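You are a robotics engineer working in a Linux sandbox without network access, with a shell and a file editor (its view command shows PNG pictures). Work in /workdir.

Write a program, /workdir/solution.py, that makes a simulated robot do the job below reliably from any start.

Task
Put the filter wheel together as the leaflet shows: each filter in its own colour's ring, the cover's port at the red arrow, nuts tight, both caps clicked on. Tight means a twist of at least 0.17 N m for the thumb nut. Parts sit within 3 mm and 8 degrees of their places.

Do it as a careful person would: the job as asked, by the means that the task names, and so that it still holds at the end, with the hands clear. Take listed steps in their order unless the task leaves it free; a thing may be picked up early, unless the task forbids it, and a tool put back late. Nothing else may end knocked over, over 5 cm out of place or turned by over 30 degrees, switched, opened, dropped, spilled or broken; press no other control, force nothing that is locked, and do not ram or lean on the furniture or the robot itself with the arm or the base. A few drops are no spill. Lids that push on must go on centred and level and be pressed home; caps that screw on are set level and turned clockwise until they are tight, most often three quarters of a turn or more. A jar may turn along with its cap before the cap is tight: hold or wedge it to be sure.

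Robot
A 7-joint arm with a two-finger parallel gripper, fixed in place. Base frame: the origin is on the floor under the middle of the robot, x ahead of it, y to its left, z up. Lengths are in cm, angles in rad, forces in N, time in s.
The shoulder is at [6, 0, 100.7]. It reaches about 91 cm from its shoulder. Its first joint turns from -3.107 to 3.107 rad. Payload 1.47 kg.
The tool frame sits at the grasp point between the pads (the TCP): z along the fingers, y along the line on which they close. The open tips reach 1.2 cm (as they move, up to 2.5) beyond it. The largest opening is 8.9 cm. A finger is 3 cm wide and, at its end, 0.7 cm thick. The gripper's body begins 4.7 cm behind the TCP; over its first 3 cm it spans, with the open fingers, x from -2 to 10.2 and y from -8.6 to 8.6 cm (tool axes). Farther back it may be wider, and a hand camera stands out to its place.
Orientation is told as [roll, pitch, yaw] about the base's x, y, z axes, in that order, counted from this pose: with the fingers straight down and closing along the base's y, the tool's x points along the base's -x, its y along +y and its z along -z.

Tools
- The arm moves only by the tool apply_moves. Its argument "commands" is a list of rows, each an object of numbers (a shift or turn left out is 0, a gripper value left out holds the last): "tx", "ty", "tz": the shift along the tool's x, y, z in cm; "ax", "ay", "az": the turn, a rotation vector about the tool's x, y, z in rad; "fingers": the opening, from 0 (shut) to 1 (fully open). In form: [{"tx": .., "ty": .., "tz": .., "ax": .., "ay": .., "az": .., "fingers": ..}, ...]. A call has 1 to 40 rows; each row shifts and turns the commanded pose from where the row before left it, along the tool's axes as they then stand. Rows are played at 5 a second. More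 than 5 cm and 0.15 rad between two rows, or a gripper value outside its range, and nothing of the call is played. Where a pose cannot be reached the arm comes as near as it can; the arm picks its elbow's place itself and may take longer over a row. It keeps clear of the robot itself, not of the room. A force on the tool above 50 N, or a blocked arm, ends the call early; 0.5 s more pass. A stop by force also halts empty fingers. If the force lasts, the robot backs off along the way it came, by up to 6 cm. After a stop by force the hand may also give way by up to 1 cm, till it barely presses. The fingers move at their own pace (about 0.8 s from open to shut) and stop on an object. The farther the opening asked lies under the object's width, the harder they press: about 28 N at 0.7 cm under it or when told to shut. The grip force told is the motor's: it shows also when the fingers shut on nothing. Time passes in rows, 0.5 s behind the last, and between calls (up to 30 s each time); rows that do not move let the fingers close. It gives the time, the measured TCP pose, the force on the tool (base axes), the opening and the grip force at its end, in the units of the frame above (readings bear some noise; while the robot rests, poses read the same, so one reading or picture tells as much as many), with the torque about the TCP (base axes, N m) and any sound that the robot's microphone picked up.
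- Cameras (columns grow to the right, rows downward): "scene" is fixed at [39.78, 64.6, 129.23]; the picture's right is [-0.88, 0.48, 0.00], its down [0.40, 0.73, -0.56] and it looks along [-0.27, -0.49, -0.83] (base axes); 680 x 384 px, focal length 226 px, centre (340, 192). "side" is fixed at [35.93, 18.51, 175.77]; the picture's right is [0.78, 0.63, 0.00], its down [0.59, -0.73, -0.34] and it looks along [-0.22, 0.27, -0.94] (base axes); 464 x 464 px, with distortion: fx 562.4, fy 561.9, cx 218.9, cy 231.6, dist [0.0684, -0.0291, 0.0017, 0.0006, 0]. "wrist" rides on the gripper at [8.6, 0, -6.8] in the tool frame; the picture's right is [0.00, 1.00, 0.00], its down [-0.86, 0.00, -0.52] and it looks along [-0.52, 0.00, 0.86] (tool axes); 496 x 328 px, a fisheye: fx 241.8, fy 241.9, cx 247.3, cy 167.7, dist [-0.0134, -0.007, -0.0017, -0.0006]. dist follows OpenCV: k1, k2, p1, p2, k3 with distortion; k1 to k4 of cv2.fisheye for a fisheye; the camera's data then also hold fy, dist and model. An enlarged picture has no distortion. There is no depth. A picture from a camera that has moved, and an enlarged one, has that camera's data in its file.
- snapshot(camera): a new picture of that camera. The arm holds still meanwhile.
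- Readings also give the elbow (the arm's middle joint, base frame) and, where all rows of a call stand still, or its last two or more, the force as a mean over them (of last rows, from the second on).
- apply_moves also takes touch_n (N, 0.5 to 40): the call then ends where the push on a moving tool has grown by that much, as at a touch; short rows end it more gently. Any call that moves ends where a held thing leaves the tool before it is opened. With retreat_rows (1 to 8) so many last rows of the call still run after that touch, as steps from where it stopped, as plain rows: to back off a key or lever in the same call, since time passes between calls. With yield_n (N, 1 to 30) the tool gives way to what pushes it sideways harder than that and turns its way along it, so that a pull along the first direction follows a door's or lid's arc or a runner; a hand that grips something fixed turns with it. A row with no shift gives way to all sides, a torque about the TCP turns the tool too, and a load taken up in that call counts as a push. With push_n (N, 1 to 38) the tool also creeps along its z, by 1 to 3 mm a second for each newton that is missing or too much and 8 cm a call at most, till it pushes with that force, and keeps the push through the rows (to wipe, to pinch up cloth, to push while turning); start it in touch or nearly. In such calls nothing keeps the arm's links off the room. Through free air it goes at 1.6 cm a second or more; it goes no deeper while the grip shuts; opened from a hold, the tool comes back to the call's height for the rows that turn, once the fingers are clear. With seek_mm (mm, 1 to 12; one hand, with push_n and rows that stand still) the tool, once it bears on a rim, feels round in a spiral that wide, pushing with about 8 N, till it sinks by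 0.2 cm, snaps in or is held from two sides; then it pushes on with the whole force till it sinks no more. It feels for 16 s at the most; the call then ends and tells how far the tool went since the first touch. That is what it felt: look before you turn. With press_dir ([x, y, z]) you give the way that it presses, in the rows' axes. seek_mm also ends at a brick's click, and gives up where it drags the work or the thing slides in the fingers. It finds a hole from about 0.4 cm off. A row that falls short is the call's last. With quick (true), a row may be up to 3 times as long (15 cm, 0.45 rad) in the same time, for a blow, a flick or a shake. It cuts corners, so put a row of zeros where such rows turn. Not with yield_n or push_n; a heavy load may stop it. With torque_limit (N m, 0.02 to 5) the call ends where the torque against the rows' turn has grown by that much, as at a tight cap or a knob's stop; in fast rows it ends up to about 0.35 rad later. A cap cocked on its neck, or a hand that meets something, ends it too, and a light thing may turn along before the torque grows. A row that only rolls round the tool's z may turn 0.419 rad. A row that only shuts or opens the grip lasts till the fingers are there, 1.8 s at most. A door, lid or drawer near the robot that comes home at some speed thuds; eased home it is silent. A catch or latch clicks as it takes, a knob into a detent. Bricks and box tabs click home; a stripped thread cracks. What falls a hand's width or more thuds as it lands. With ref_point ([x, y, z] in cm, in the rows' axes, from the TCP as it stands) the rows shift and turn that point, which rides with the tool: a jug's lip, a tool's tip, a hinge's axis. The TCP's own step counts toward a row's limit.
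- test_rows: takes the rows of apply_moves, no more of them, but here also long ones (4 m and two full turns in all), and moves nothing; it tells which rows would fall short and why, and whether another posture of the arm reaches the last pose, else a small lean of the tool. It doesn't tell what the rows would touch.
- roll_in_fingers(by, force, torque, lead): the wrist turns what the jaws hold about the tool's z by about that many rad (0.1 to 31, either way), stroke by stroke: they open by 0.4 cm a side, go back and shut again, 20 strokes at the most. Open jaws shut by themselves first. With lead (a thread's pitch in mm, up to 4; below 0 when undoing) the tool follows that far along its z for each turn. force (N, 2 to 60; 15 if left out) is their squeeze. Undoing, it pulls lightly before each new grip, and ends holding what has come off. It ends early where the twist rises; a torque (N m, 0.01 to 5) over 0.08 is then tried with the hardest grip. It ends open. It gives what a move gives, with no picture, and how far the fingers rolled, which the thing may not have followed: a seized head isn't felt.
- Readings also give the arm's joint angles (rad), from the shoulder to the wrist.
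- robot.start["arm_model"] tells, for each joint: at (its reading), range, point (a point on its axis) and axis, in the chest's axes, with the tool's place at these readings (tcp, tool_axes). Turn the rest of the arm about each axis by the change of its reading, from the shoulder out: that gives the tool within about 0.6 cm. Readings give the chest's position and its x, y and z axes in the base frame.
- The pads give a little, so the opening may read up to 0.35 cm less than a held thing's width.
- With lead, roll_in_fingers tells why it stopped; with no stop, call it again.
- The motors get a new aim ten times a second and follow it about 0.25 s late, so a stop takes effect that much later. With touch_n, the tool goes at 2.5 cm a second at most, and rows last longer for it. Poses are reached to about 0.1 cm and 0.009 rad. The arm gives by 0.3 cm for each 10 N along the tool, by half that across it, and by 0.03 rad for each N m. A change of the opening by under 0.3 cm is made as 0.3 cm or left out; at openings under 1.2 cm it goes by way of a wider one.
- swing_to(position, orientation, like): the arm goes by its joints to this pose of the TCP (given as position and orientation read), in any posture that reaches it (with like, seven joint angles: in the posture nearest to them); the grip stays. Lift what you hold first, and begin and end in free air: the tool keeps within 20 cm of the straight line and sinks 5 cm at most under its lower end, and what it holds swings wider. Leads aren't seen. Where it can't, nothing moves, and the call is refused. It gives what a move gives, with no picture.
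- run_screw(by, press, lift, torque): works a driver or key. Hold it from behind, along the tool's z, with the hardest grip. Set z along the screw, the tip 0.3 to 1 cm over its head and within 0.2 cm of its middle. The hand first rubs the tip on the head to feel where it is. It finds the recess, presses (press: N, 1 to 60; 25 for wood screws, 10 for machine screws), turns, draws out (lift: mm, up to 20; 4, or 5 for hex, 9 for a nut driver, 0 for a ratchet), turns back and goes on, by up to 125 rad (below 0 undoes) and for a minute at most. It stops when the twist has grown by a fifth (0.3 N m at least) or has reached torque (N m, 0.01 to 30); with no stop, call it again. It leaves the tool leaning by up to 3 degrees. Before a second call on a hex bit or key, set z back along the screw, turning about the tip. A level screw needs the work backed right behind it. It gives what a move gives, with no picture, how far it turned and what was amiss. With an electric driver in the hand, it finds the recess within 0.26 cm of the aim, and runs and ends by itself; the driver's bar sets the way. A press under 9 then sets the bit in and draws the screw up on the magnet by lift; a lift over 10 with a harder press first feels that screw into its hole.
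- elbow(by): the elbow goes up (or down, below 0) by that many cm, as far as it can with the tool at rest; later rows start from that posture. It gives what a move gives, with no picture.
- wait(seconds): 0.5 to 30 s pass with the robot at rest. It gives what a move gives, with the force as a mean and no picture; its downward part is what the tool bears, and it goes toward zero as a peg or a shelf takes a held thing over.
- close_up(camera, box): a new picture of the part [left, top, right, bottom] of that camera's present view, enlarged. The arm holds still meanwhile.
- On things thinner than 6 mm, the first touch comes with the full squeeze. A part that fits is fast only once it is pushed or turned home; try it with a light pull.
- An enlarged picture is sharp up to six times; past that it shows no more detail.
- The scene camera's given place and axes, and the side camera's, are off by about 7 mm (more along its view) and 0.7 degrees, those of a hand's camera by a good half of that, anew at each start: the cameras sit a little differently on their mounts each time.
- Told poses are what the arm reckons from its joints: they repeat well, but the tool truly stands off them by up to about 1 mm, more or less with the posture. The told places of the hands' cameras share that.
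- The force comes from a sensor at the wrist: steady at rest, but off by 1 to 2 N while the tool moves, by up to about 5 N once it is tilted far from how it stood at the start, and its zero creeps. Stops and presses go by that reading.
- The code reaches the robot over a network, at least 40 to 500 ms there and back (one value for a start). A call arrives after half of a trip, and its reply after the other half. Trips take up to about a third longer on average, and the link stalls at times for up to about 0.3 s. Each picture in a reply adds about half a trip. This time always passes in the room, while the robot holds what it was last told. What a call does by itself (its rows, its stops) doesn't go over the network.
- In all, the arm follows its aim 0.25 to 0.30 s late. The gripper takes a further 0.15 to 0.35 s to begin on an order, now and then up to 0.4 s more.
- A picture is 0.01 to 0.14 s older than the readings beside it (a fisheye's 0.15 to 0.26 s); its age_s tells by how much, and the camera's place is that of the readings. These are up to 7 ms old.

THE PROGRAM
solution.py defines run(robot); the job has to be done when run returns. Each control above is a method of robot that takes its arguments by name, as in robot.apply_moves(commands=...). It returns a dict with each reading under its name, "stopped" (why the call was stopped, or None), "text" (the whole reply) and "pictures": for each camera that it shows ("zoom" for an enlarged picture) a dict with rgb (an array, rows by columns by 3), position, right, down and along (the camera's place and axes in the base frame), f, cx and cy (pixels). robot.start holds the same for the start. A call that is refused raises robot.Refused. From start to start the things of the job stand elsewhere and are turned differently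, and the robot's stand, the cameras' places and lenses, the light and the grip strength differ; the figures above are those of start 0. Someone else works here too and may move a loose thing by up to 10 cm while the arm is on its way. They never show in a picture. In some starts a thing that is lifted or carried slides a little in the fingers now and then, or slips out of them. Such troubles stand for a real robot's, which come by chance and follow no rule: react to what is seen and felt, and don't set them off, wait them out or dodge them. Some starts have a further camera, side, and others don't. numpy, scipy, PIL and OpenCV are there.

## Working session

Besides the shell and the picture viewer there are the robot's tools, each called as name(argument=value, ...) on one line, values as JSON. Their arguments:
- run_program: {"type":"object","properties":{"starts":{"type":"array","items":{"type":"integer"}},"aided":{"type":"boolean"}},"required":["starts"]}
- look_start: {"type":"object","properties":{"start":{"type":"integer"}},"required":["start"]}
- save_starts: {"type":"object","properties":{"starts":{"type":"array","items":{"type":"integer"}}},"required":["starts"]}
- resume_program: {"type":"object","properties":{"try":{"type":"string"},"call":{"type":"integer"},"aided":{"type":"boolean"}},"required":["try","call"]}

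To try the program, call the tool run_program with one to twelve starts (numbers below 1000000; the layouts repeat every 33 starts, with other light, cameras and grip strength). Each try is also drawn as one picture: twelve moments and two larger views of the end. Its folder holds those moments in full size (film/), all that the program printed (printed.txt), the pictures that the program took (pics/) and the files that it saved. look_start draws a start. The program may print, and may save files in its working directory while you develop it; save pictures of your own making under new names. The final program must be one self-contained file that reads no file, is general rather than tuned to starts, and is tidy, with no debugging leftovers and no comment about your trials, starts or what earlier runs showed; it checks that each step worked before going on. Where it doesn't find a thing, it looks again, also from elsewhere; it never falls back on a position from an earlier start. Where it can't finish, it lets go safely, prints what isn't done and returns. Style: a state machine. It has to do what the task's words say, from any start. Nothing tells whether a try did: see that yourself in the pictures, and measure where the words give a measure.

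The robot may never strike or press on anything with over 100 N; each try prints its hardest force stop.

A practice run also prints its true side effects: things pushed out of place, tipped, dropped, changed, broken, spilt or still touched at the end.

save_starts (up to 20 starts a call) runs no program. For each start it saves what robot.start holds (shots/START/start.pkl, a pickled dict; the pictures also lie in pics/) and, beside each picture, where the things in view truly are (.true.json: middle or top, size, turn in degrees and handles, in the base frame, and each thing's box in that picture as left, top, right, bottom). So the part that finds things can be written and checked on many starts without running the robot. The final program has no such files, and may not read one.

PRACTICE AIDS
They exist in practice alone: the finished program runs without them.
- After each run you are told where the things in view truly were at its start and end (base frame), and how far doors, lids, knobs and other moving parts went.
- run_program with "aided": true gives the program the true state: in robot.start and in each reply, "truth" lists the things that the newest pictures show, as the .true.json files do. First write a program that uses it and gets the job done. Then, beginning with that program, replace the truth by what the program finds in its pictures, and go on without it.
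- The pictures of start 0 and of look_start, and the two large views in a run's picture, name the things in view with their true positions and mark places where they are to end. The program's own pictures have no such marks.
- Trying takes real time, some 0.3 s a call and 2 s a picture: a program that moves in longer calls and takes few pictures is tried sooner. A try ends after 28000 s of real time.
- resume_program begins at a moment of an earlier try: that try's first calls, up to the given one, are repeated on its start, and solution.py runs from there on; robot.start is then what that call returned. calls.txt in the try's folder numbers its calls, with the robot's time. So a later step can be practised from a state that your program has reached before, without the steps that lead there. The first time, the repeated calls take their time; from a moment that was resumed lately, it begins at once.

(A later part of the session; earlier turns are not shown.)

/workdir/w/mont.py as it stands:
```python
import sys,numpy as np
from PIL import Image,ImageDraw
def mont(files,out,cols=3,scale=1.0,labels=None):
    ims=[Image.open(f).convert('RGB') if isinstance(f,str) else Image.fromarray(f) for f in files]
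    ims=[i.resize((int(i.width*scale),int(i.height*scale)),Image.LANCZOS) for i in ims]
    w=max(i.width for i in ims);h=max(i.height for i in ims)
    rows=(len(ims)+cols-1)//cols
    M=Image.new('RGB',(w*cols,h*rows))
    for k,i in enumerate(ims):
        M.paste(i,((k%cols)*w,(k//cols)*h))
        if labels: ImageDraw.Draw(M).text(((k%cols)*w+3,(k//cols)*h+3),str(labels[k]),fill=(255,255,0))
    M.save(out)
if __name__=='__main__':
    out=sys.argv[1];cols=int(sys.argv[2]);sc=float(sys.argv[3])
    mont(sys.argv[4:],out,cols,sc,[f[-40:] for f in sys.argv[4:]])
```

View /workdir/w/a.png

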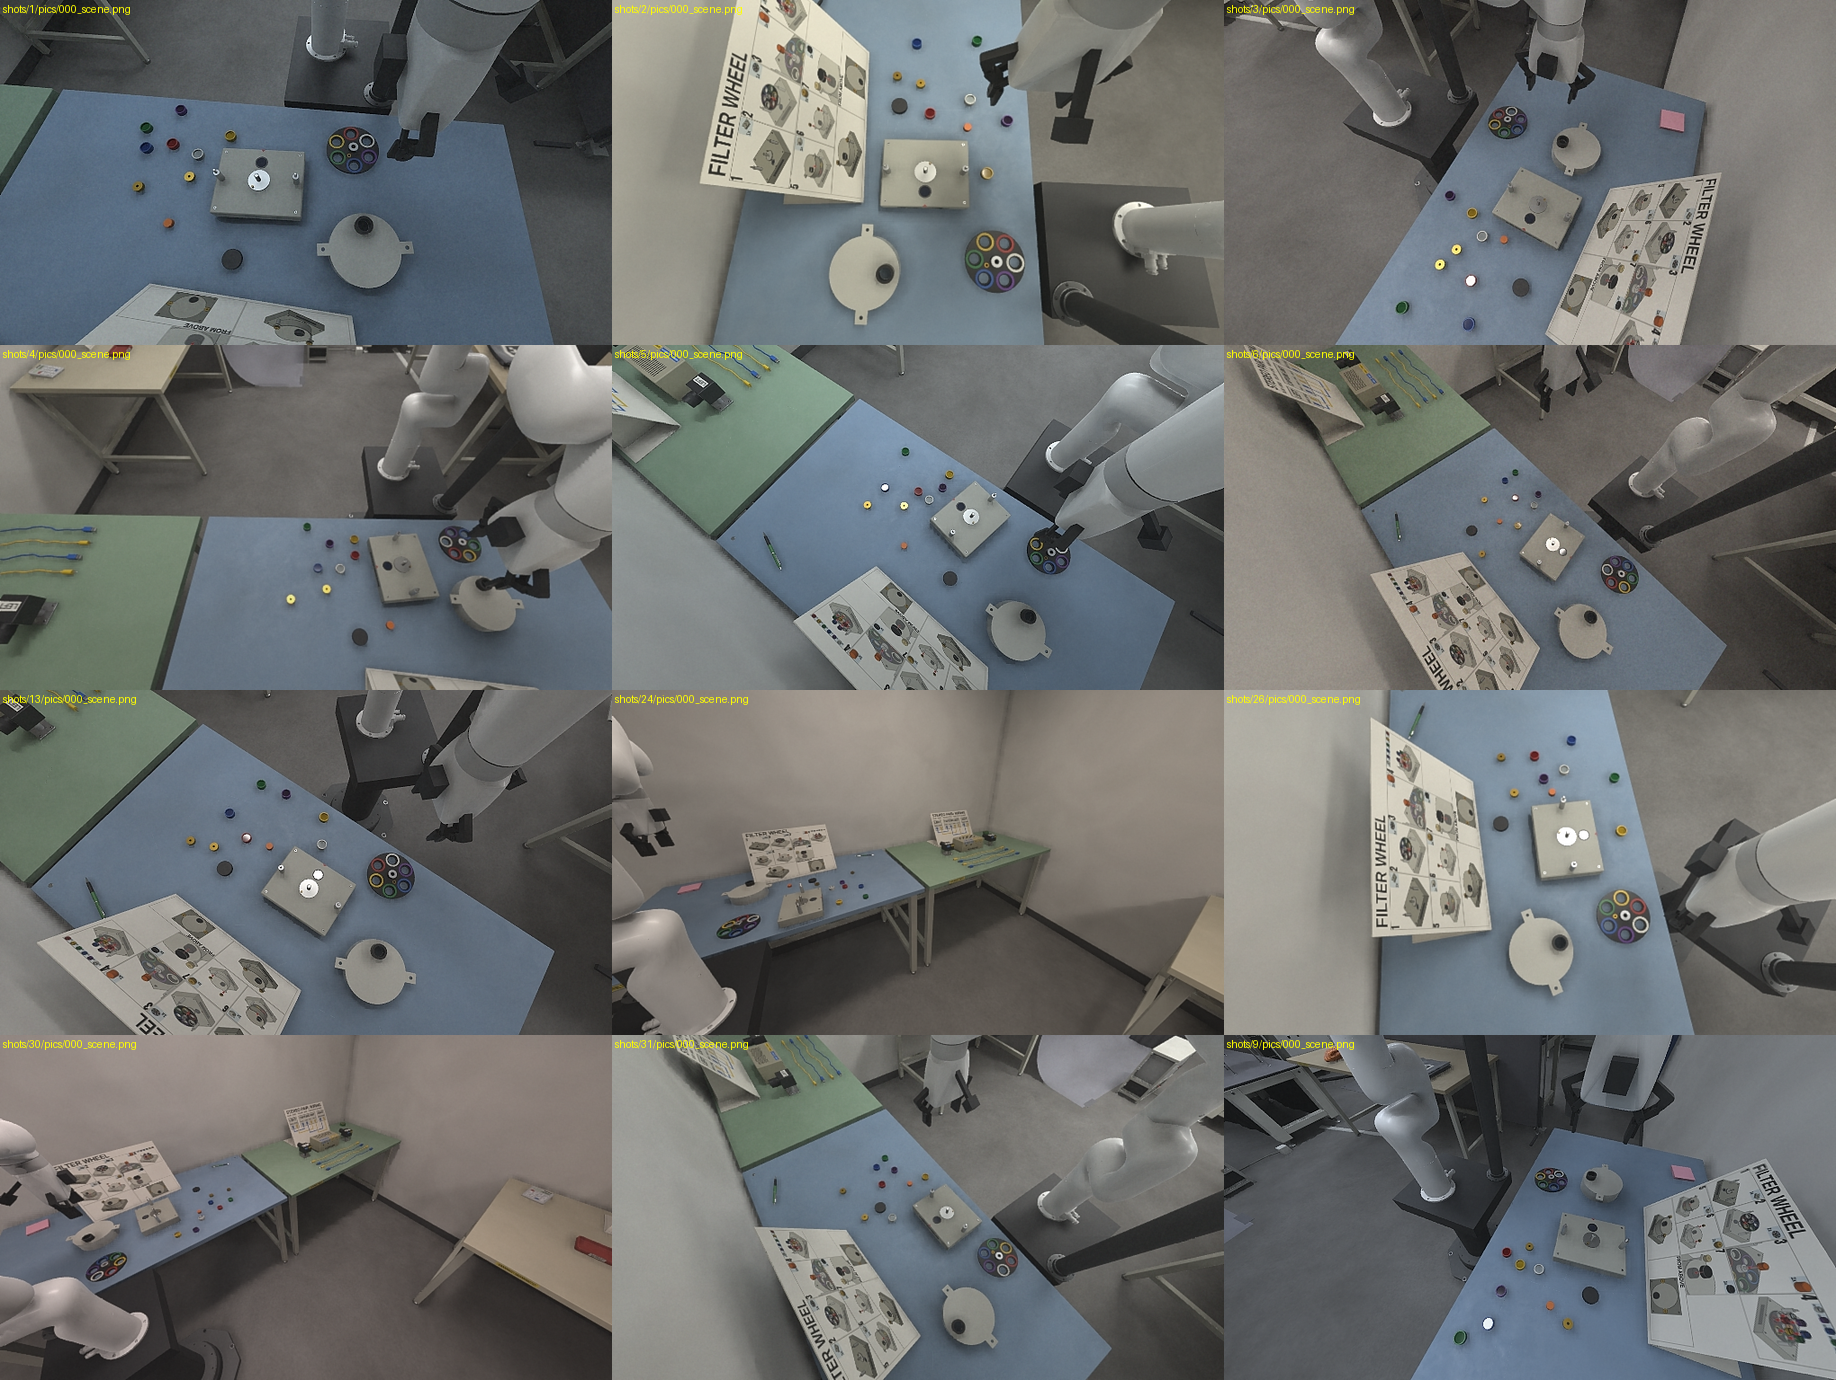

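run_program(starts=[0], aided=true)

```text
start 0: the program ran to its end; ended at 1 s after 11 calls; force stops 0; side effects: none; picture: runs/003_start0/film.png
truly, at the start (base frame, cm): filter wheel base middle [13.7, 43.4, 78.6], turned 1.0 degrees; filter disc middle [-14.8, 36.6, 75.0], turned -89.0 degrees; camera filter middle [32.7, 42.2, 74.7], turned -4.0 degrees; camera filter middle [30.7, 33.2, 74.7], turned 74.0 degrees; camera filter middle [53.5, 38.9, 74.7], turned 174.0 degrees; camera filter middle [39.7, 43.4, 74.7], turned 20.0 degrees; camera filter middle [36.2, 35.7, 74.7], turned -112.0 degrees; camera filter middle [17.6, 30.5, 74.7], turned 109.0 degrees; wheel cover middle [-8.7, 54.6, 77.1], turned 1.0 degrees; shaft cap middle [31.6, 50.6, 74.6], turned -60.0 degrees; thumb nut middle [35.9, 49.5, 74.7], turned -7.0 degrees; thumb nut middle [42.8, 57.8, 74.7], turned 2.0 degrees; dust cap middle [28.3, 57.7, 74.6], turned -79.0 degrees
truly, at the end (base frame, cm): filter wheel base middle [13.7, 43.4, 78.6], turned 1.0 degrees; filter disc middle [-14.8, 36.6, 75.0], turned -89.0 degrees; camera filter middle [32.7, 42.2, 74.7], turned -4.0 degrees; camera filter middle [30.7, 33.2, 74.7], turned 74.0 degrees; camera filter middle [53.5, 38.9, 74.7], turned 174.0 degrees; camera filter middle [39.7, 43.4, 74.7], turned 20.0 degrees; camera filter middle [36.2, 35.7, 74.7], turned -112.0 degrees; camera filter middle [17.6, 30.5, 74.7], turned 109.0 degrees; wheel cover middle [-8.7, 54.6, 77.1], turned 1.0 degrees; shaft cap middle [31.6, 50.6, 74.6], turned -60.0 degrees; thumb nut middle [35.9, 49.5, 74.7], turned -7.0 degrees; thumb nut middle [42.8, 57.8, 74.7], turned 2.0 degrees; dust cap middle [28.3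, 57.7, 74.6], turned -79.0 degrees
1.73 times; it has an f, cx and cy of its own
{'position': array([ 35.93,  18.51, 175.77]), 'right': array([0.7765, 0.6302, 0.    ]), 'down': array([ 0.5919, -0.7293, -0.3431]), 'along': array([-0.2162,  0.2664, -0.9393]), 'f': 975.2, 'cx': 84.6, 'cy': 423.3, 'age_s': 0.114} (464, 464, 3)
3.84 times; it has an f, cx and cy of its own
{'position': array([ 39.78,  64.6 , 129.23]), 'right': array([-0.8776,  0.4793,  0.    ]), 'down': array([ 0.3961,  0.7252, -0.5632]), 'along': array([-0.27  , -0.4943, -0.8263]), 'f': 869.1, 'cx': 167.2, 'cy': 122.9, 'age_s': 0.067} (384, 680, 3)
1.06 times; it has an f, cx and cy of its own
{'position': array([ 31.94,  20.99, 111.92]), 'right': array([ 0.0015,  1.    , -0.001 ]), 'down': array([ 8.559e-01, -7.000e-04,  5.171e-01]), 'along': array([ 0.5171, -0.0017, -0.8559]), 'f': 255.5, 'cx': -52.1, 'cy': 547.8, 'age_s': 0.189} (496, 496, 3)
['Refused', 'start']
```

```bash
cd /workdir; ls runs/003_start0 runs/003_start0/*/; cat runs/003_start0/calls.txt; python3 w/mont.py w/a.png 3 1.3 $(ls runs/003_start0/pics/*zoom*.png | head -9)
```

```text
runs/003_start0:
calls.txt
film
film.png
pics
printed.txt
solution.py

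runs/003_start0/film/:
00_0s.png
01_0s.png
02_0s.png
03_0s.png
04_0s.png
05_0s.png
06_1s.png
07_1s.png
08_1s.png
09_1s.png
10_1s.png
11_1s.png

runs/003_start0/pics/:
000_scene.json
000_scene.png
000_side.json
000_side.png
000_wrist.json
000_wrist.png
001_zoom.json
001_zoom.png
002_zoom.json
002_zoom.png
003_zoom.json
003_zoom.png
004_zoom.json
004_zoom.png
005_zoom.json
005_zoom.png
006_zoom.json
006_zoom.png
007_zoom.json
007_zoom.png
008_zoom.json
008_zoom.png
009_zoom.json
009_zoom.png
010_zoom.json
010_zoom.png
011_zoom.json
011_zoom.png
1 0.1 s close_up
2 0.2 s close_up
3 0.3 s close_up
4 0.5 s close_up
5 0.6 s close_up
6 0.7 s close_up
7 0.8 s close_up
8 1.0 s close_up
9 1.1 s close_up
10 1.2 s close_up
11 1.3 s close_up
```

View /workdir/w/a.png

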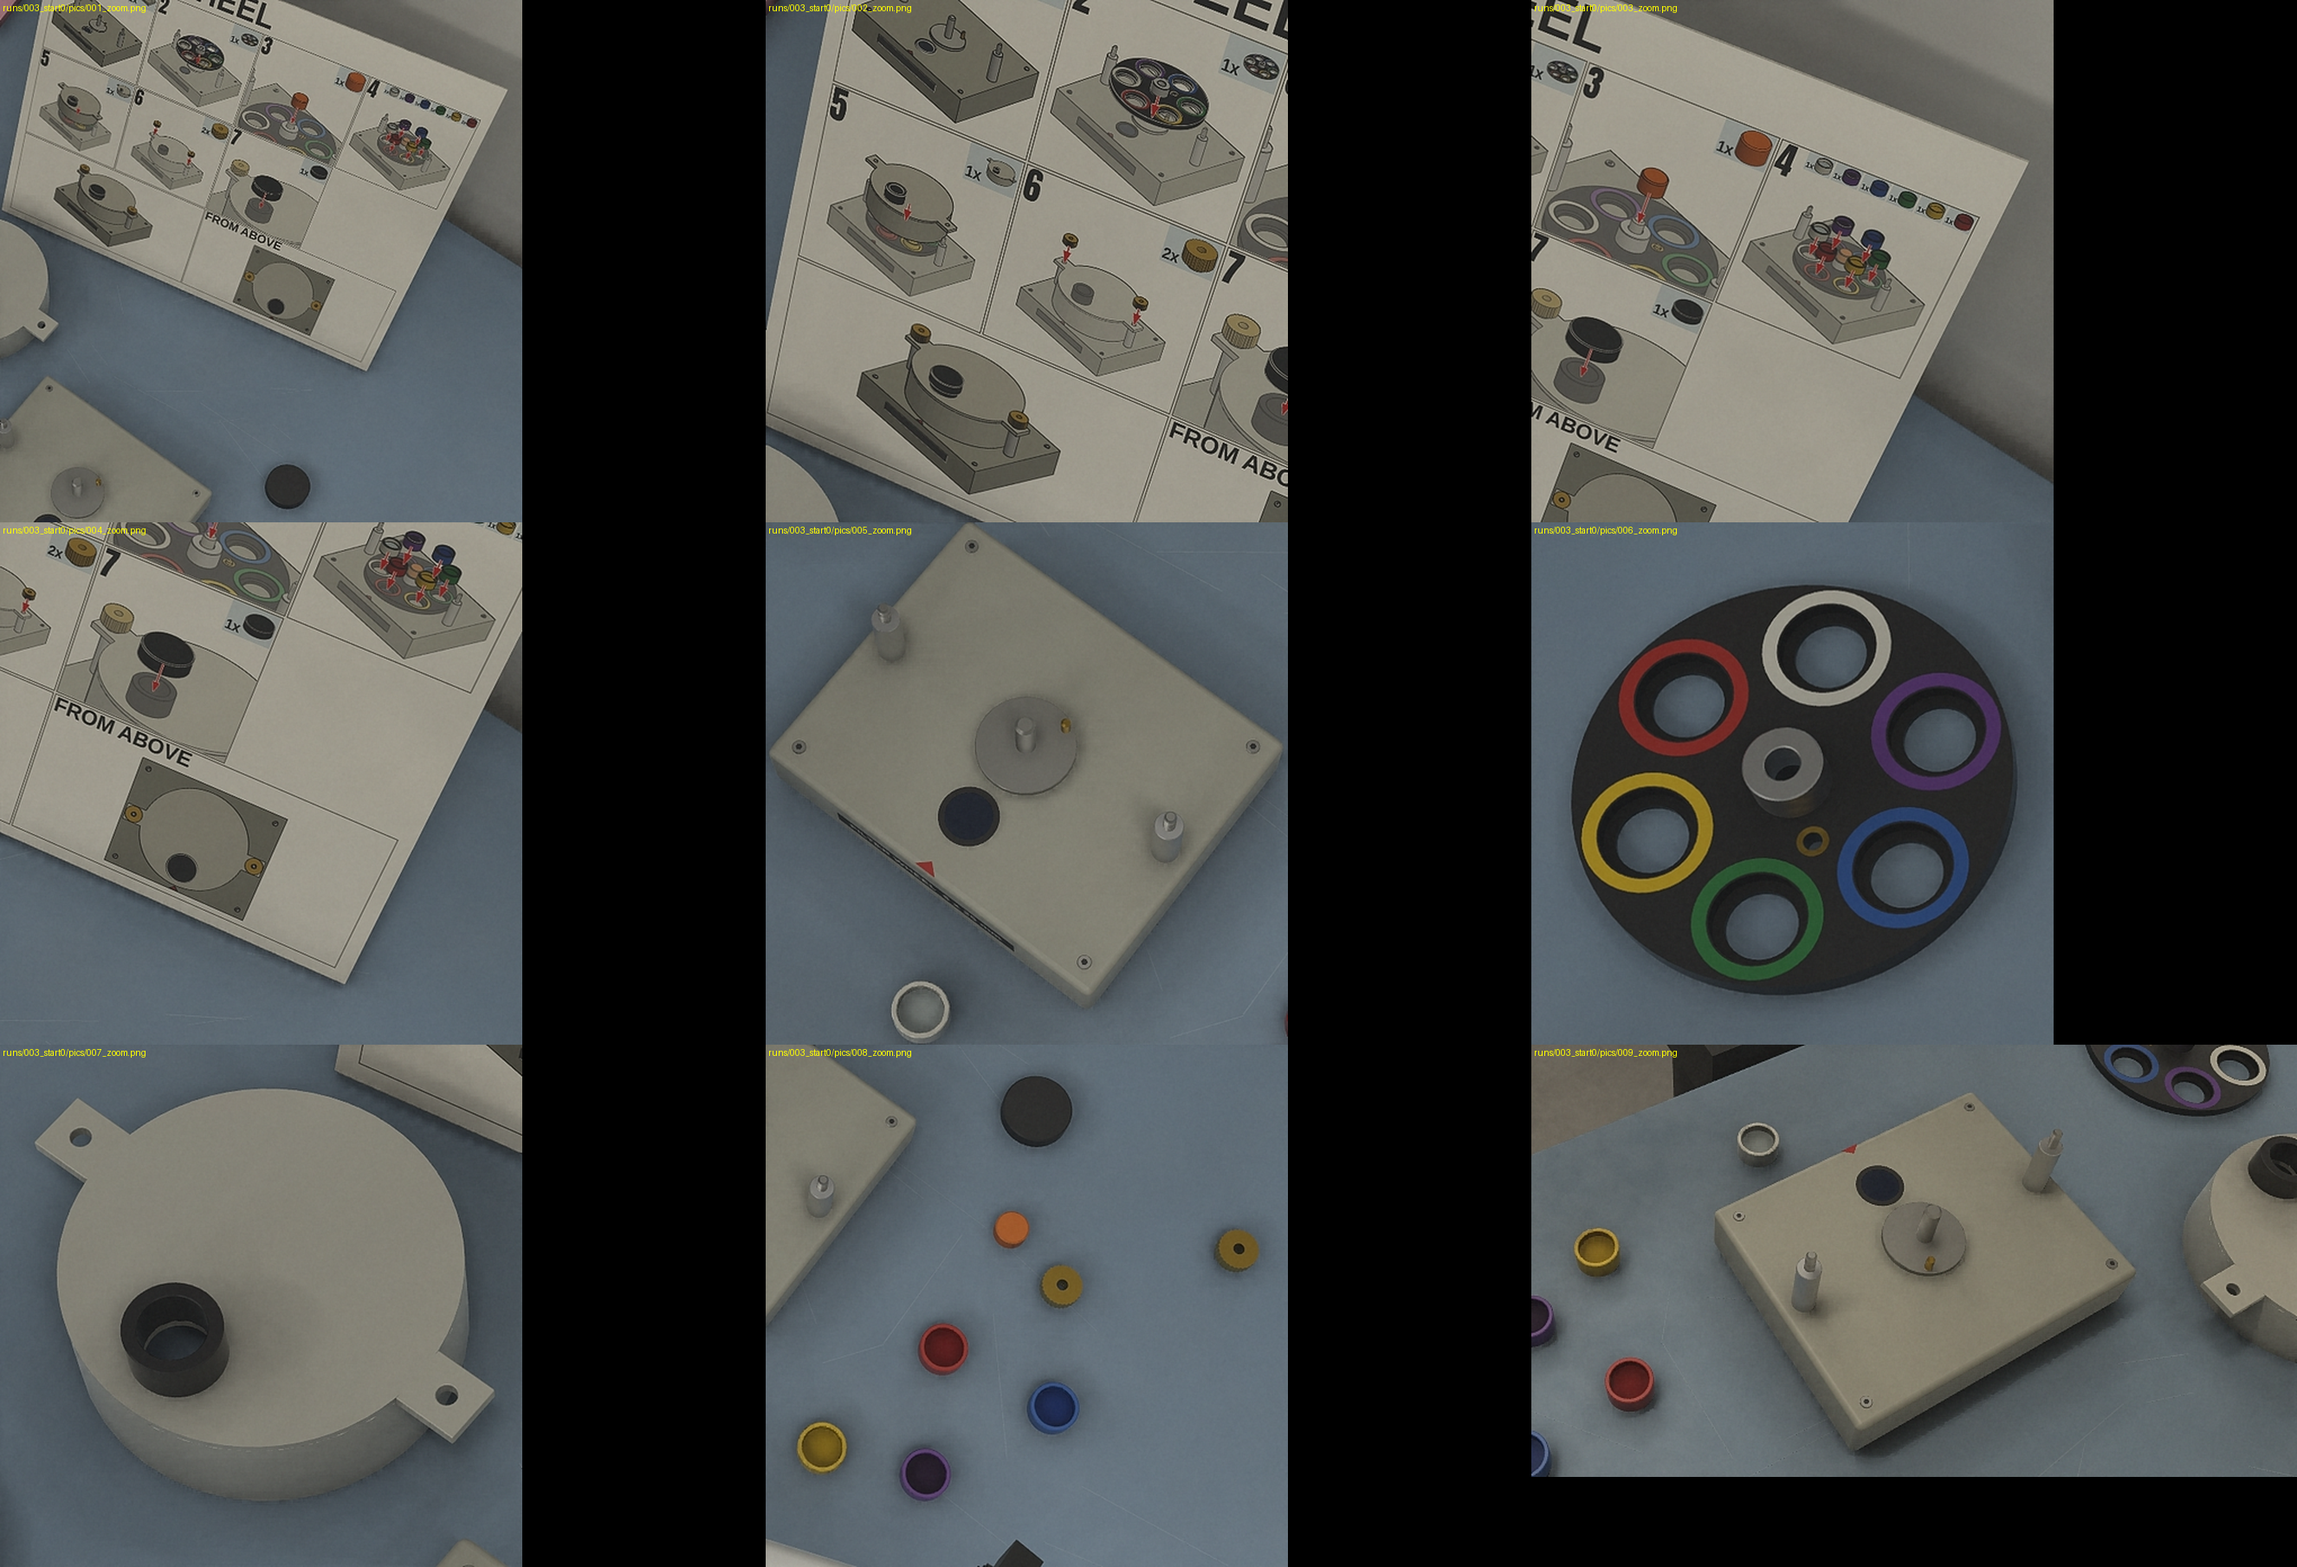

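View /workdir/runs/003_start0/film.png

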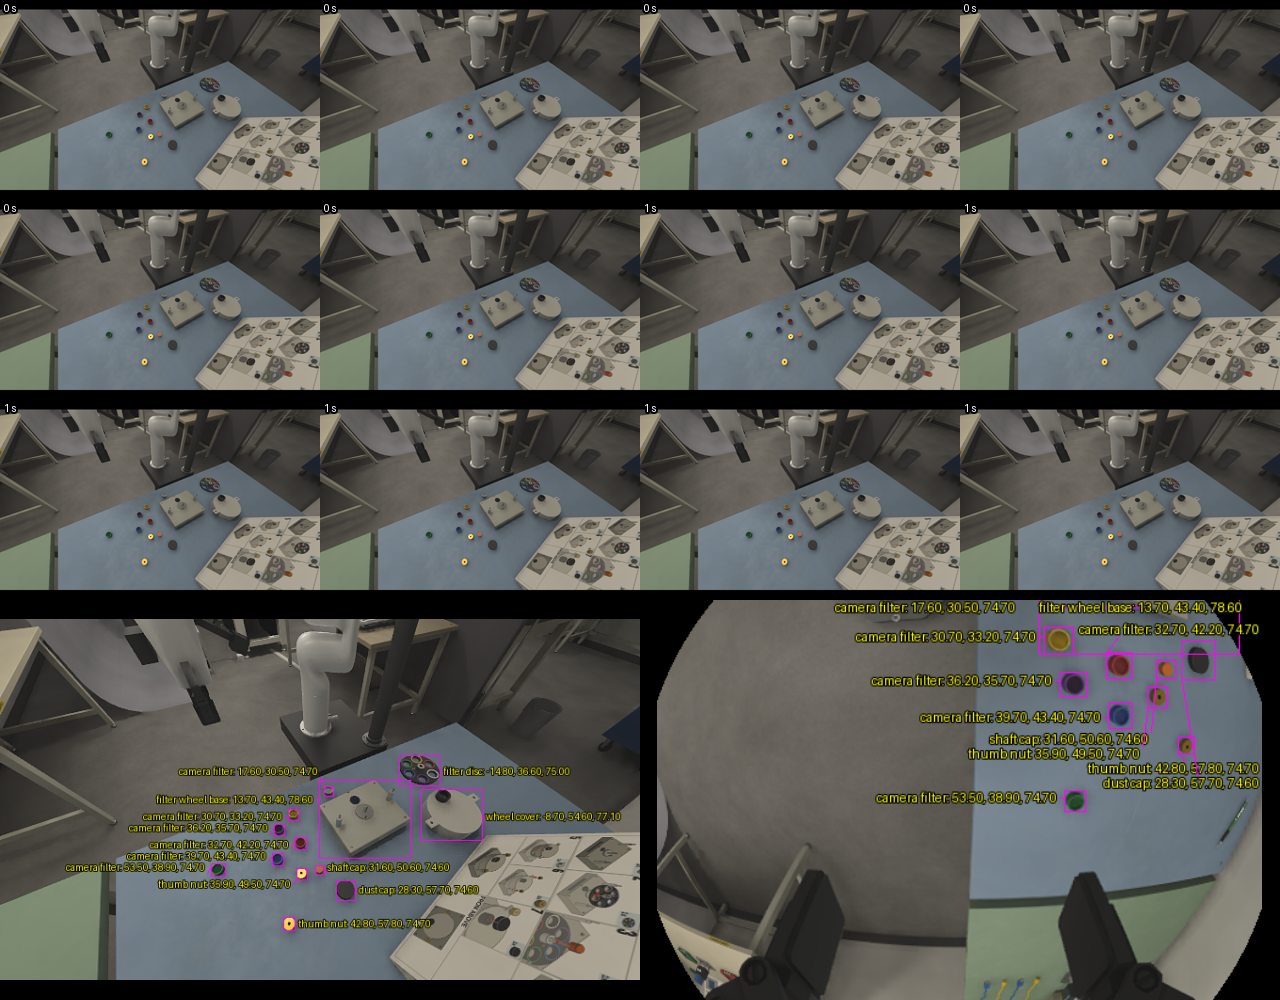

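```bash
cd /workdir
grep -h -o '"name": "leaflet"[^}]*' shots/*/pics/*.true.json | sort -u | cut -c1-170; cat shots/*/pics/*.true.json | grep -o '"name": "[^"]*"' | sort | uniq -c
cat > solution.py <<'E'
import numpy as np, time, pickle, cv2
from scipy.spatial.transform import Rotation as Rot
R0=np.diag([-1.,1,-1])
def pose(r):
    return np.array(r['position'],float), Rot.from_euler('xyz',r['orientation']).as_matrix()@R0
def Rz(a): return Rot.from_euler('z',a).as_matrix()
def run(robot):
    st={'r':robot.start}
    log=[]
    def goto(p,yaw,fingers=None,tilt=0):
        p0,Ra=pose(st['r']); Rb=Rz(yaw)@R0@Rot.from_euler('y',tilt).as_matrix()
        rv=Rot.from_matrix(Ra.T@Rb).as_rotvec()
        n=int(max(1,np.ceil(np.linalg.norm(p-p0)/4),np.ceil(np.linalg.norm(rv)/0.14)))
        rows=[];R=Ra
        for i in range(n):
            d=R.T@((p-p0)/n); a=rv/n
            row=dict(tx=d[0],ty=d[1],tz=d[2],ax=a[0],ay=a[1],az=a[2])
            row={k:float(v) for k,v in row.items()}
            if fingers is not None: row['fingers']=fingers
            rows.append(row); R=R@Rot.from_rotvec(a).as_matrix()
        t=time.time()
        r=robot.apply_moves(commands=rows); st['r']=r
        print('goto',np.round(p,2),round(yaw,3),'->',r['position'],r['orientation'],r['joint angles'],r['stopped'],list(r['pictures']),'real',round(time.time()-t,2),'t',r['time_s'])
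        return r
    def zoom(box,tag):
        t=time.time()
        z=robot.close_up(camera='wrist',box=box)
        print('zoom',box,round(time.time()-t,2),z['text'][-200:],list(z), {k:v for k,v in z['pictures']['zoom'].items() if k!='rgb'})
        log.append((tag,st['r']['position'],st['r']['orientation'],z['pictures']['zoom']))
    c=np.array([13.7,43.4,78.])
    r=goto(np.array([13.7,43.4,100]),0)
    print(r['text'])
    r=robot.wait(seconds=0.5); print(r['text'])
    for yaw in [0,-0.8,-1.6,-2.4,-3.2,-4.0]:
        d=np.array([np.cos(yaw),np.sin(yaw),0])
        goto(c-2*d+[0,0,14],yaw)
        zoom([100,20,396,316],'base')
        zoom([200,120,296,216],'base')
    s=robot.snapshot(camera='wrist'); print(list(s),s['text'])
    pickle.dump(log,open('log.pkl','wb'))
E
```

```text
"name": "leaflet", "centre": [19.4, 78.0, 87.3], "size": [42.0, 19.3, 26.5], "yaw": -11.0, "tilt": 0, "foot_top_z": [74.0, 100.5], "box": [185, 337, 457, 481]
"name": "leaflet", "centre": [19.4, 78.0, 87.3], "size": [42.0, 19.3, 26.5], "yaw": -11.0, "tilt": 0, "foot_top_z": [74.0, 100.5], "box": [323, -67, 500, 322]
"name": "leaflet", "centre": [19.4, 78.0, 87.3], "size": [42.0, 19.3, 26.5], "yaw": -11.0, "tilt": 0, "foot_top_z": [74.0, 100.5], "box": [340, 265, 680, 384]
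"name": "leaflet", "centre": [22.8, 73.4, 87.3], "size": [42.0, 19.3, 26.5], "yaw": -2.0, "tilt": 0, "foot_top_z": [74.0, 100.5], "box": [150, -16, 400, 152]
"name": "leaflet", "centre": [22.8, 73.4, 87.3], "size": [42.0, 19.3, 26.5], "yaw": -2.0, "tilt": 0, "foot_top_z": [74.0, 100.5], "box": [315, 98, 510, 344]
"name": "leaflet", "centre": [22.8, 73.4, 87.3], "size": [42.0, 19.3, 26.5], "yaw": -2.0, "tilt": 0, "foot_top_z": [74.0, 100.5], "box": [369, 76, 518, 291]
"name": "leaflet", "centre": [25.4, 83.7, 87.3], "size": [42.0, 19.3, 26.5], "yaw": -5.0, "tilt": 0, "foot_top_z": [74.0, 100.5], "box": [27, -17, 265, 131]
"name": "leaflet", "centre": [25.4, 83.7, 87.3], "size": [42.0, 19.3, 26.5], "yaw": -5.0, "tilt": 0, "foot_top_z": [74.0, 100.5], "box": [307, 131, 512, 364]
"name": "leaflet", "centre": [25.4, 83.7, 87.3], "size": [42.0, 19.3, 26.5], "yaw": -5.0, "tilt": 0, "foot_top_z": [74.0, 100.5], "box": [357, 192, 554, 384]
"name": "leaflet", "centre": [25.8, 79.6, 87.3], "size": [42.0, 19.3, 26.5], "yaw": -3.0, "tilt": 0, "foot_top_z": [74.0, 100.5], "box": [193, -15, 399, 178]
"name": "leaflet", "centre": [25.8, 79.6, 87.3], "size": [42.0, 19.3, 26.5], "yaw": -3.0, "tilt": 0, "foot_top_z": [74.0, 100.5], "box": [209, 309, 456, 384]
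"name": "leaflet", "centre": [25.8, 79.6, 87.3], "size": [42.0, 19.3, 26.5], "yaw": -3.0, "tilt": 0, "foot_top_z": [74.0, 100.5], "box": [337, -39, 499, 327]
"name": "leaflet", "centre": [29.6, 75.1, 87.3], "size": [42.0, 19.3, 26.5], "yaw": 4.0, "tilt": 0, "foot_top_z": [74.0, 100.5], "box": [222, 40, 440, 245]
"name": "leaflet", "centre": [29.6, 75.1, 87.3], "size": [42.0, 19.3, 26.5], "yaw": 4.0, "tilt": 0, "foot_top_z": [74.0, 100.5], "box": [356, -7, 494, 356]
"name": "leaflet", "centre": [29.6, 75.1, 87.3], "size": [42.0, 19.3, 26.5], "yaw": 4.0, "tilt": 0, "foot_top_z": [74.0, 100.5], "box": [97, 0, 286, 227]
"name": "leaflet", "centre": [3.2, 76.7, 87.3], "size": [42.0, 19.3, 26.5], "yaw": -8.0, "tilt": 0, "foot_top_z": [74.0, 100.5], "box": [291, -95, 500, 325]
"name": "leaflet", "centre": [3.2, 76.7, 87.3], "size": [42.0, 19.3, 26.5], "yaw": -8.0, "tilt": 0, "foot_top_z": [74.0, 100.5], "box": [423, 299, 680, 384]
"name": "leaflet", "centre": [3.2, 76.7, 87.3], "size": [42.0, 19.3, 26.5], "yaw": -8.0, "tilt": 0, "foot_top_z": [74.0, 100.5], "box": [91, 12, 291, 184]
"name": "leaflet", "centre": [4.5, 79.6, 87.3], "size": [42.0, 19.3, 26.5], "yaw": -5.0, "tilt": 0, "foot_top_z": [74.0, 100.5], "box": [136, -15, 339, 149]
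"name": "leaflet", "centre": [4.5, 79.6, 87.3], "size": [42.0, 19.3, 26.5], "yaw": -5.0, "tilt": 0, "foot_top_z": [74.0, 100.5], "box": [304, -81, 502, 315]
"name": "leaflet", "centre": [4.5, 79.6, 87.3], "size": [42.0, 19.3, 26.5], "yaw": -5.0, "tilt": 0, "foot_top_z": [74.0, 100.5], "box": [406, 359, 598, 384]
"name": "leaflet", "centre": [6.5, 84.6, 87.3], "size": [42.0, 19.3, 26.5], "yaw": 3.0, "tilt": 0, "foot_top_z": [74.0, 100.5], "box": [227, -16, 457, 208]
"name": "leaflet", "centre": [6.5, 84.6, 87.3], "size": [42.0, 19.3, 26.5], "yaw": 3.0, "tilt": 0, "foot_top_z": [74.0, 100.5], "box": [328, -38, 504, 300]
"name": "leaflet", "centre": [6.5, 84.6, 87.3], "size": [42.0, 19.3, 26.5], "yaw": 3.0, "tilt": 0, "foot_top_z": [74.0, 100.5], "box": [466, 138, 680, 384]
    594 "name": "camera filter"
     99 "name": "dust cap"
     99 "name": "filter disc"
     99 "name": "filter wheel base"
     24 "name": "leaflet"
     99 "name": "shaft cap"
    198 "name": "thumb nut"
     99 "name": "wheel cover"
```

run_program(starts=[0], aided=true)

```text
start 0: the program ran to its end; ended at 17 s after 21 calls; force stops 0; side effects: none; picture: runs/004_start0/film.png
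truly, at the start (base frame, cm): filter wheel base middle [13.7, 43.4, 78.6], turned 1.0 degrees; filter disc middle [-14.8, 36.6, 75.0], turned -89.0 degrees; camera filter middle [32.7, 42.2, 74.7], turned -4.0 degrees; camera filter middle [30.7, 33.2, 74.7], turned 74.0 degrees; camera filter middle [53.5, 38.9, 74.7], turned 174.0 degrees; camera filter middle [39.7, 43.4, 74.7], turned 20.0 degrees; camera filter middle [36.2, 35.7, 74.7], turned -112.0 degrees; camera filter middle [17.6, 30.5, 74.7], turned 109.0 degrees; wheel cover middle [-8.7, 54.6, 77.1], turned 1.0 degrees; shaft cap middle [31.6, 50.6, 74.6], turned -60.0 degrees; thumb nut middle [35.9, 49.5, 74.7], turned -7.0 degrees; thumb nut middle [42.8, 57.8, 74.7], turned 2.0 degrees; dust cap middle [28.3, 57.7, 74.6], turned -79.0 degrees
truly, at the end (base frame, cm): filter wheel base middle [13.7, 43.4, 78.6], turned 1.0 degrees; filter disc middle [-14.8, 36.6, 75.0], turned -89.0 degrees; camera filter middle [32.7, 42.2, 74.7], turned -4.0 degrees; camera filter middle [30.7, 33.2, 74.7], turned 74.0 degrees; camera filter middle [53.5, 38.9, 74.7], turned 174.0 degrees; camera filter middle [39.7, 43.4, 74.7], turned 20.0 degrees; camera filter middle [36.2, 35.7, 74.7], turned -112.0 degrees; camera filter middle [17.6, 30.5, 74.7], turned 109.0 degrees; wheel cover middle [-8.7, 54.6, 77.1], turned 1.0 degrees; shaft cap middle [31.6, 50.6, 74.6], turned -60.0 degrees; thumb nut middle [35.9, 49.5, 74.7], turned -7.0 degrees; thumb nut middle [42.8, 57.8, 74.7], turned 2.0 degrees; dust cap middle [28.3, 57.7, 74.6], turned -79.0 degrees; leaflet middle [4.8, 77.8, 87.3], turned 12.0 degrees
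ray([-0.6294, -0.581 ,  0.5161]), 'along': array([-0.3782, -0.3511, -0.8565]), 'f': 289.9, 'cx': 246.2, 'cy': 247.1, 'age_s': 0.19}
zoom [200, 120, 296, 216] 1.28 5.02 times; it has an f, cx and cy of its own ['stopped', 'text', '5.02 times; it has an f, cx and cy of its own', 'truth', 'pictures'] {'position': array([21.46, 50.69, 98.87]), 'right': array([ 0.6798, -0.7334,  0.0013]), 'down': array([-0.6287, -0.5818,  0.516 ]), 'along': array([-0.3777, -0.3515, -0.8566]), 'f': 1214.4, 'cx': 244.1, 'cy': 246.2, 'age_s': 0.186}
goto [15.7  43.28 92.  ] -3.2 -> [15.7, 43.22, 91.98] [-0.004, -0.004, 3.081] [1.089, -0.035, 0.257, 2.224, 0.016, 0.951, 1.398] None [] real 1.22 t 14.8
zoom [100, 20, 396, 316] 1.43 1.20 times; it has an f, cx and cy of its own ['stopped', 'text', '1.20 times; it has an f, cx and cy of its own', 'truth', 'pictures'] {'position': array([24.33, 42.78, 98.77]), 'right': array([-0.0623, -0.9981, -0.0032]), 'down': array([-0.8524,  0.0515,  0.5203]), 'along': array([-0.5191,  0.0351, -0.854 ]), 'f': 289.9, 'cx': 246.2, 'cy': 247.1, 'age_s': 0.182}
zoom [200, 120, 296, 216] 1.12 5.02 times; it has an f, cx and cy of its own ['stopped', 'text', '5.02 times; it has an f, cx and cy of its own', 'truth', 'pictures'] {'position': array([24.33, 42.8 , 98.78]), 'right': array([-0.0613, -0.9981, -0.0033]), 'down': array([-0.8526,  0.0506,  0.5201]), 'along': array([-0.5189,  0.0347, -0.8541]), 'f': 1214.4, 'cx': 244.1, 'cy': 246.2, 'age_s': 0.178}
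goto [15.01 41.89 92.  ] -4.0 -> [15.0, 41.9, 91.99] [0.0, 0.004, 2.285] [1.056, -0.082, 0.298, 2.271, 0.026, 0.951, 2.197] None [] real 1.07 t 16.9
zoom [100, 20, 396, 316] 1.63 1.20 times; it has an f, cx and cy of its own ['stopped', 'text', '1.20 times; it has an f, cx and cy of its own', 'truth', 'pictures'] {'position': array([20.66, 35.48, 98.85]), 'right': array([-7.569e-01, -6.536e-01, -7.000e-04]), 'down': array([-0.5607,  0.6489,  0.5143]), 'along': array([-0.3357,  0.3897, -0.8576]), 'f': 289.9, 'cx': 246.2, 'cy': 247.1, 'age_s': 0.188}
zoom [200, 120, 296, 216] 1.14 5.02 times; it has an f, cx and cy of its own ['stopped', 'text', '5.02 times; it has an f, cx and cy of its own', 'truth', 'pictures'] {'position': array([20.67, 35.48, 98.85]), 'right': array([-7.563e-01, -6.542e-01, -5.000e-04]), 'down': array([-0.5611,  0.6485,  0.5143]), 'along': array([-0.3362,  0.3893, -0.8576]), 'f': 1214.4, 'cx': 244.1, 'cy': 246.2, 'age_s': 0.184}
['stopped', 'text', 'taken', 'truth', 'pictures'] taken
```

```bash
cd /workdir; grep -v '^zoom' runs/004_start0/printed.txt | cut -c1-220; ls runs/004_start0 runs/004_start0/pics | tr '\n' ' '; python3 w/mont.py w/a.png 4 0.9 $(ls runs/004_start0/pics/*zoom*.png | head -8)
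```

```text
goto [ 13.7  43.4 100. ] 0 -> [13.78, 43.41, 100.01] [-0.002, 0.0, 0.0] [1.196, -0.117, 0.19, 2.072, 0.023, 1.187, -1.766] None [] real 2.08 t 3.3
time_s: 3.3
position: [13.78, 43.41, 100.01]
orientation: [-0.002, 0.0, 0.0]
wrist_force: [-0.2, 0.0, -0.1]
torque: [-0.01, -0.04, 0.0]
grip_width: 8.88
grasp_force: 0.1
joint angles: [1.196, -0.117, 0.19, 2.072, 0.023, 1.187, -1.766]
elbow: [5.7, 1.89, 130.4]
joints allow a turn about the tool's z of: [4.887, -1.222]
chest position: [0.01, 0.01, 100.71]
chest axes: [[1.0, 0.0, 0.0], [0.0, 1.0, 0.0], [0.0, 0.0, 1.0]]
time_s: 4.3
position: [13.77, 43.41, 100.01]
orientation: [-0.002, 0.0, 0.0]
wrist_force: [-0.1, 0.0, -0.1]
mean force: [-0.11, 0.02, -0.02]
torque: [-0.01, -0.02, 0.01]
grip_width: 8.88
grasp_force: 0.0
joint angles: [1.196, -0.117, 0.19, 2.072, 0.023, 1.187, -1.766]
elbow: [5.7, 1.89, 130.4]
chest position: [0.01, 0.01, 100.71]
chest axes: [[1.0, 0.0, 0.0], [0.0, 1.0, 0.0], [0.0, 0.0, 1.0]]
goto [11.7 43.4 92. ] 0 -> [11.68, 43.35, 92.09] [-0.002, 0.0, 0.0] [1.208, -0.052, 0.23, 2.238, 0.014, 0.956, -1.712] None [] real 1.03 t 5.6
goto [12.31 44.83 92.  ] -0.8 -> [12.27, 44.84, 91.95] [0.003, 0.003, -0.801] [1.175, -0.005, 0.257, 2.19, 0.002, 0.951, -0.909] None [] real 1.55 t 8.5
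goto [13.76 45.4  92.  ] -1.6 -> [13.73, 45.5, 92.01] [0.0, 0.0, -1.604] [1.148, 0.026, 0.257, 2.154, -0.009, 0.963, -0.129] None [] real 1.53 t 10.6
goto [15.17 44.75 92.  ] -2.4 -> [15.14, 44.7, 92.04] [0.002, 0.002, -2.395] [1.121, 0.009, 0.25, 2.171, -0.005, 0.962, 0.625] None [] real 1.35 t 12.7
goto [15.7  43.28 92.  ] -3.2 -> [15.7, 43.22, 91.98] [-0.004, -0.004, 3.081] [1.089, -0.035, 0.257, 2.224, 0.016, 0.951, 1.398] None [] real 1.22 t 14.8
goto [15.01 41.89 92.  ] -4.0 -> [15.0, 41.9, 91.99] [0.0, 0.004, 2.285] [1.056, -0.082, 0.298, 2.271, 0.026, 0.951, 2.197] None [] real 1.07 t 16.9
['stopped', 'text', 'taken', 'truth', 'pictures'] taken
runs/004_start0: calls.txt film film.png log.pkl pics printed.txt solution.py  runs/004_start0/pics: 000_scene.json 000_scene.png 000_side.json 000_side.png 000_wrist.json 000_wrist.png 005_zoom.json 005_zoom.png 006_zoom.json 006_zoom.png 008_zoom.json 008_zoom.png 009_zoom.json 009_zoom.png 011_zoom.json 011_zoom.png 013_zoom.json 013_zoom.png 015_zoom.json 015_zoom.png 016_zoom.json 016_zoom.png 018_zoom.json 018_zoom.png 019_zoom.json 019_zoom.png 022_zoom.json 022_zoom.png 023_zoom.json 023_zoom.png 024_wrist.json 024_wrist.png 
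```

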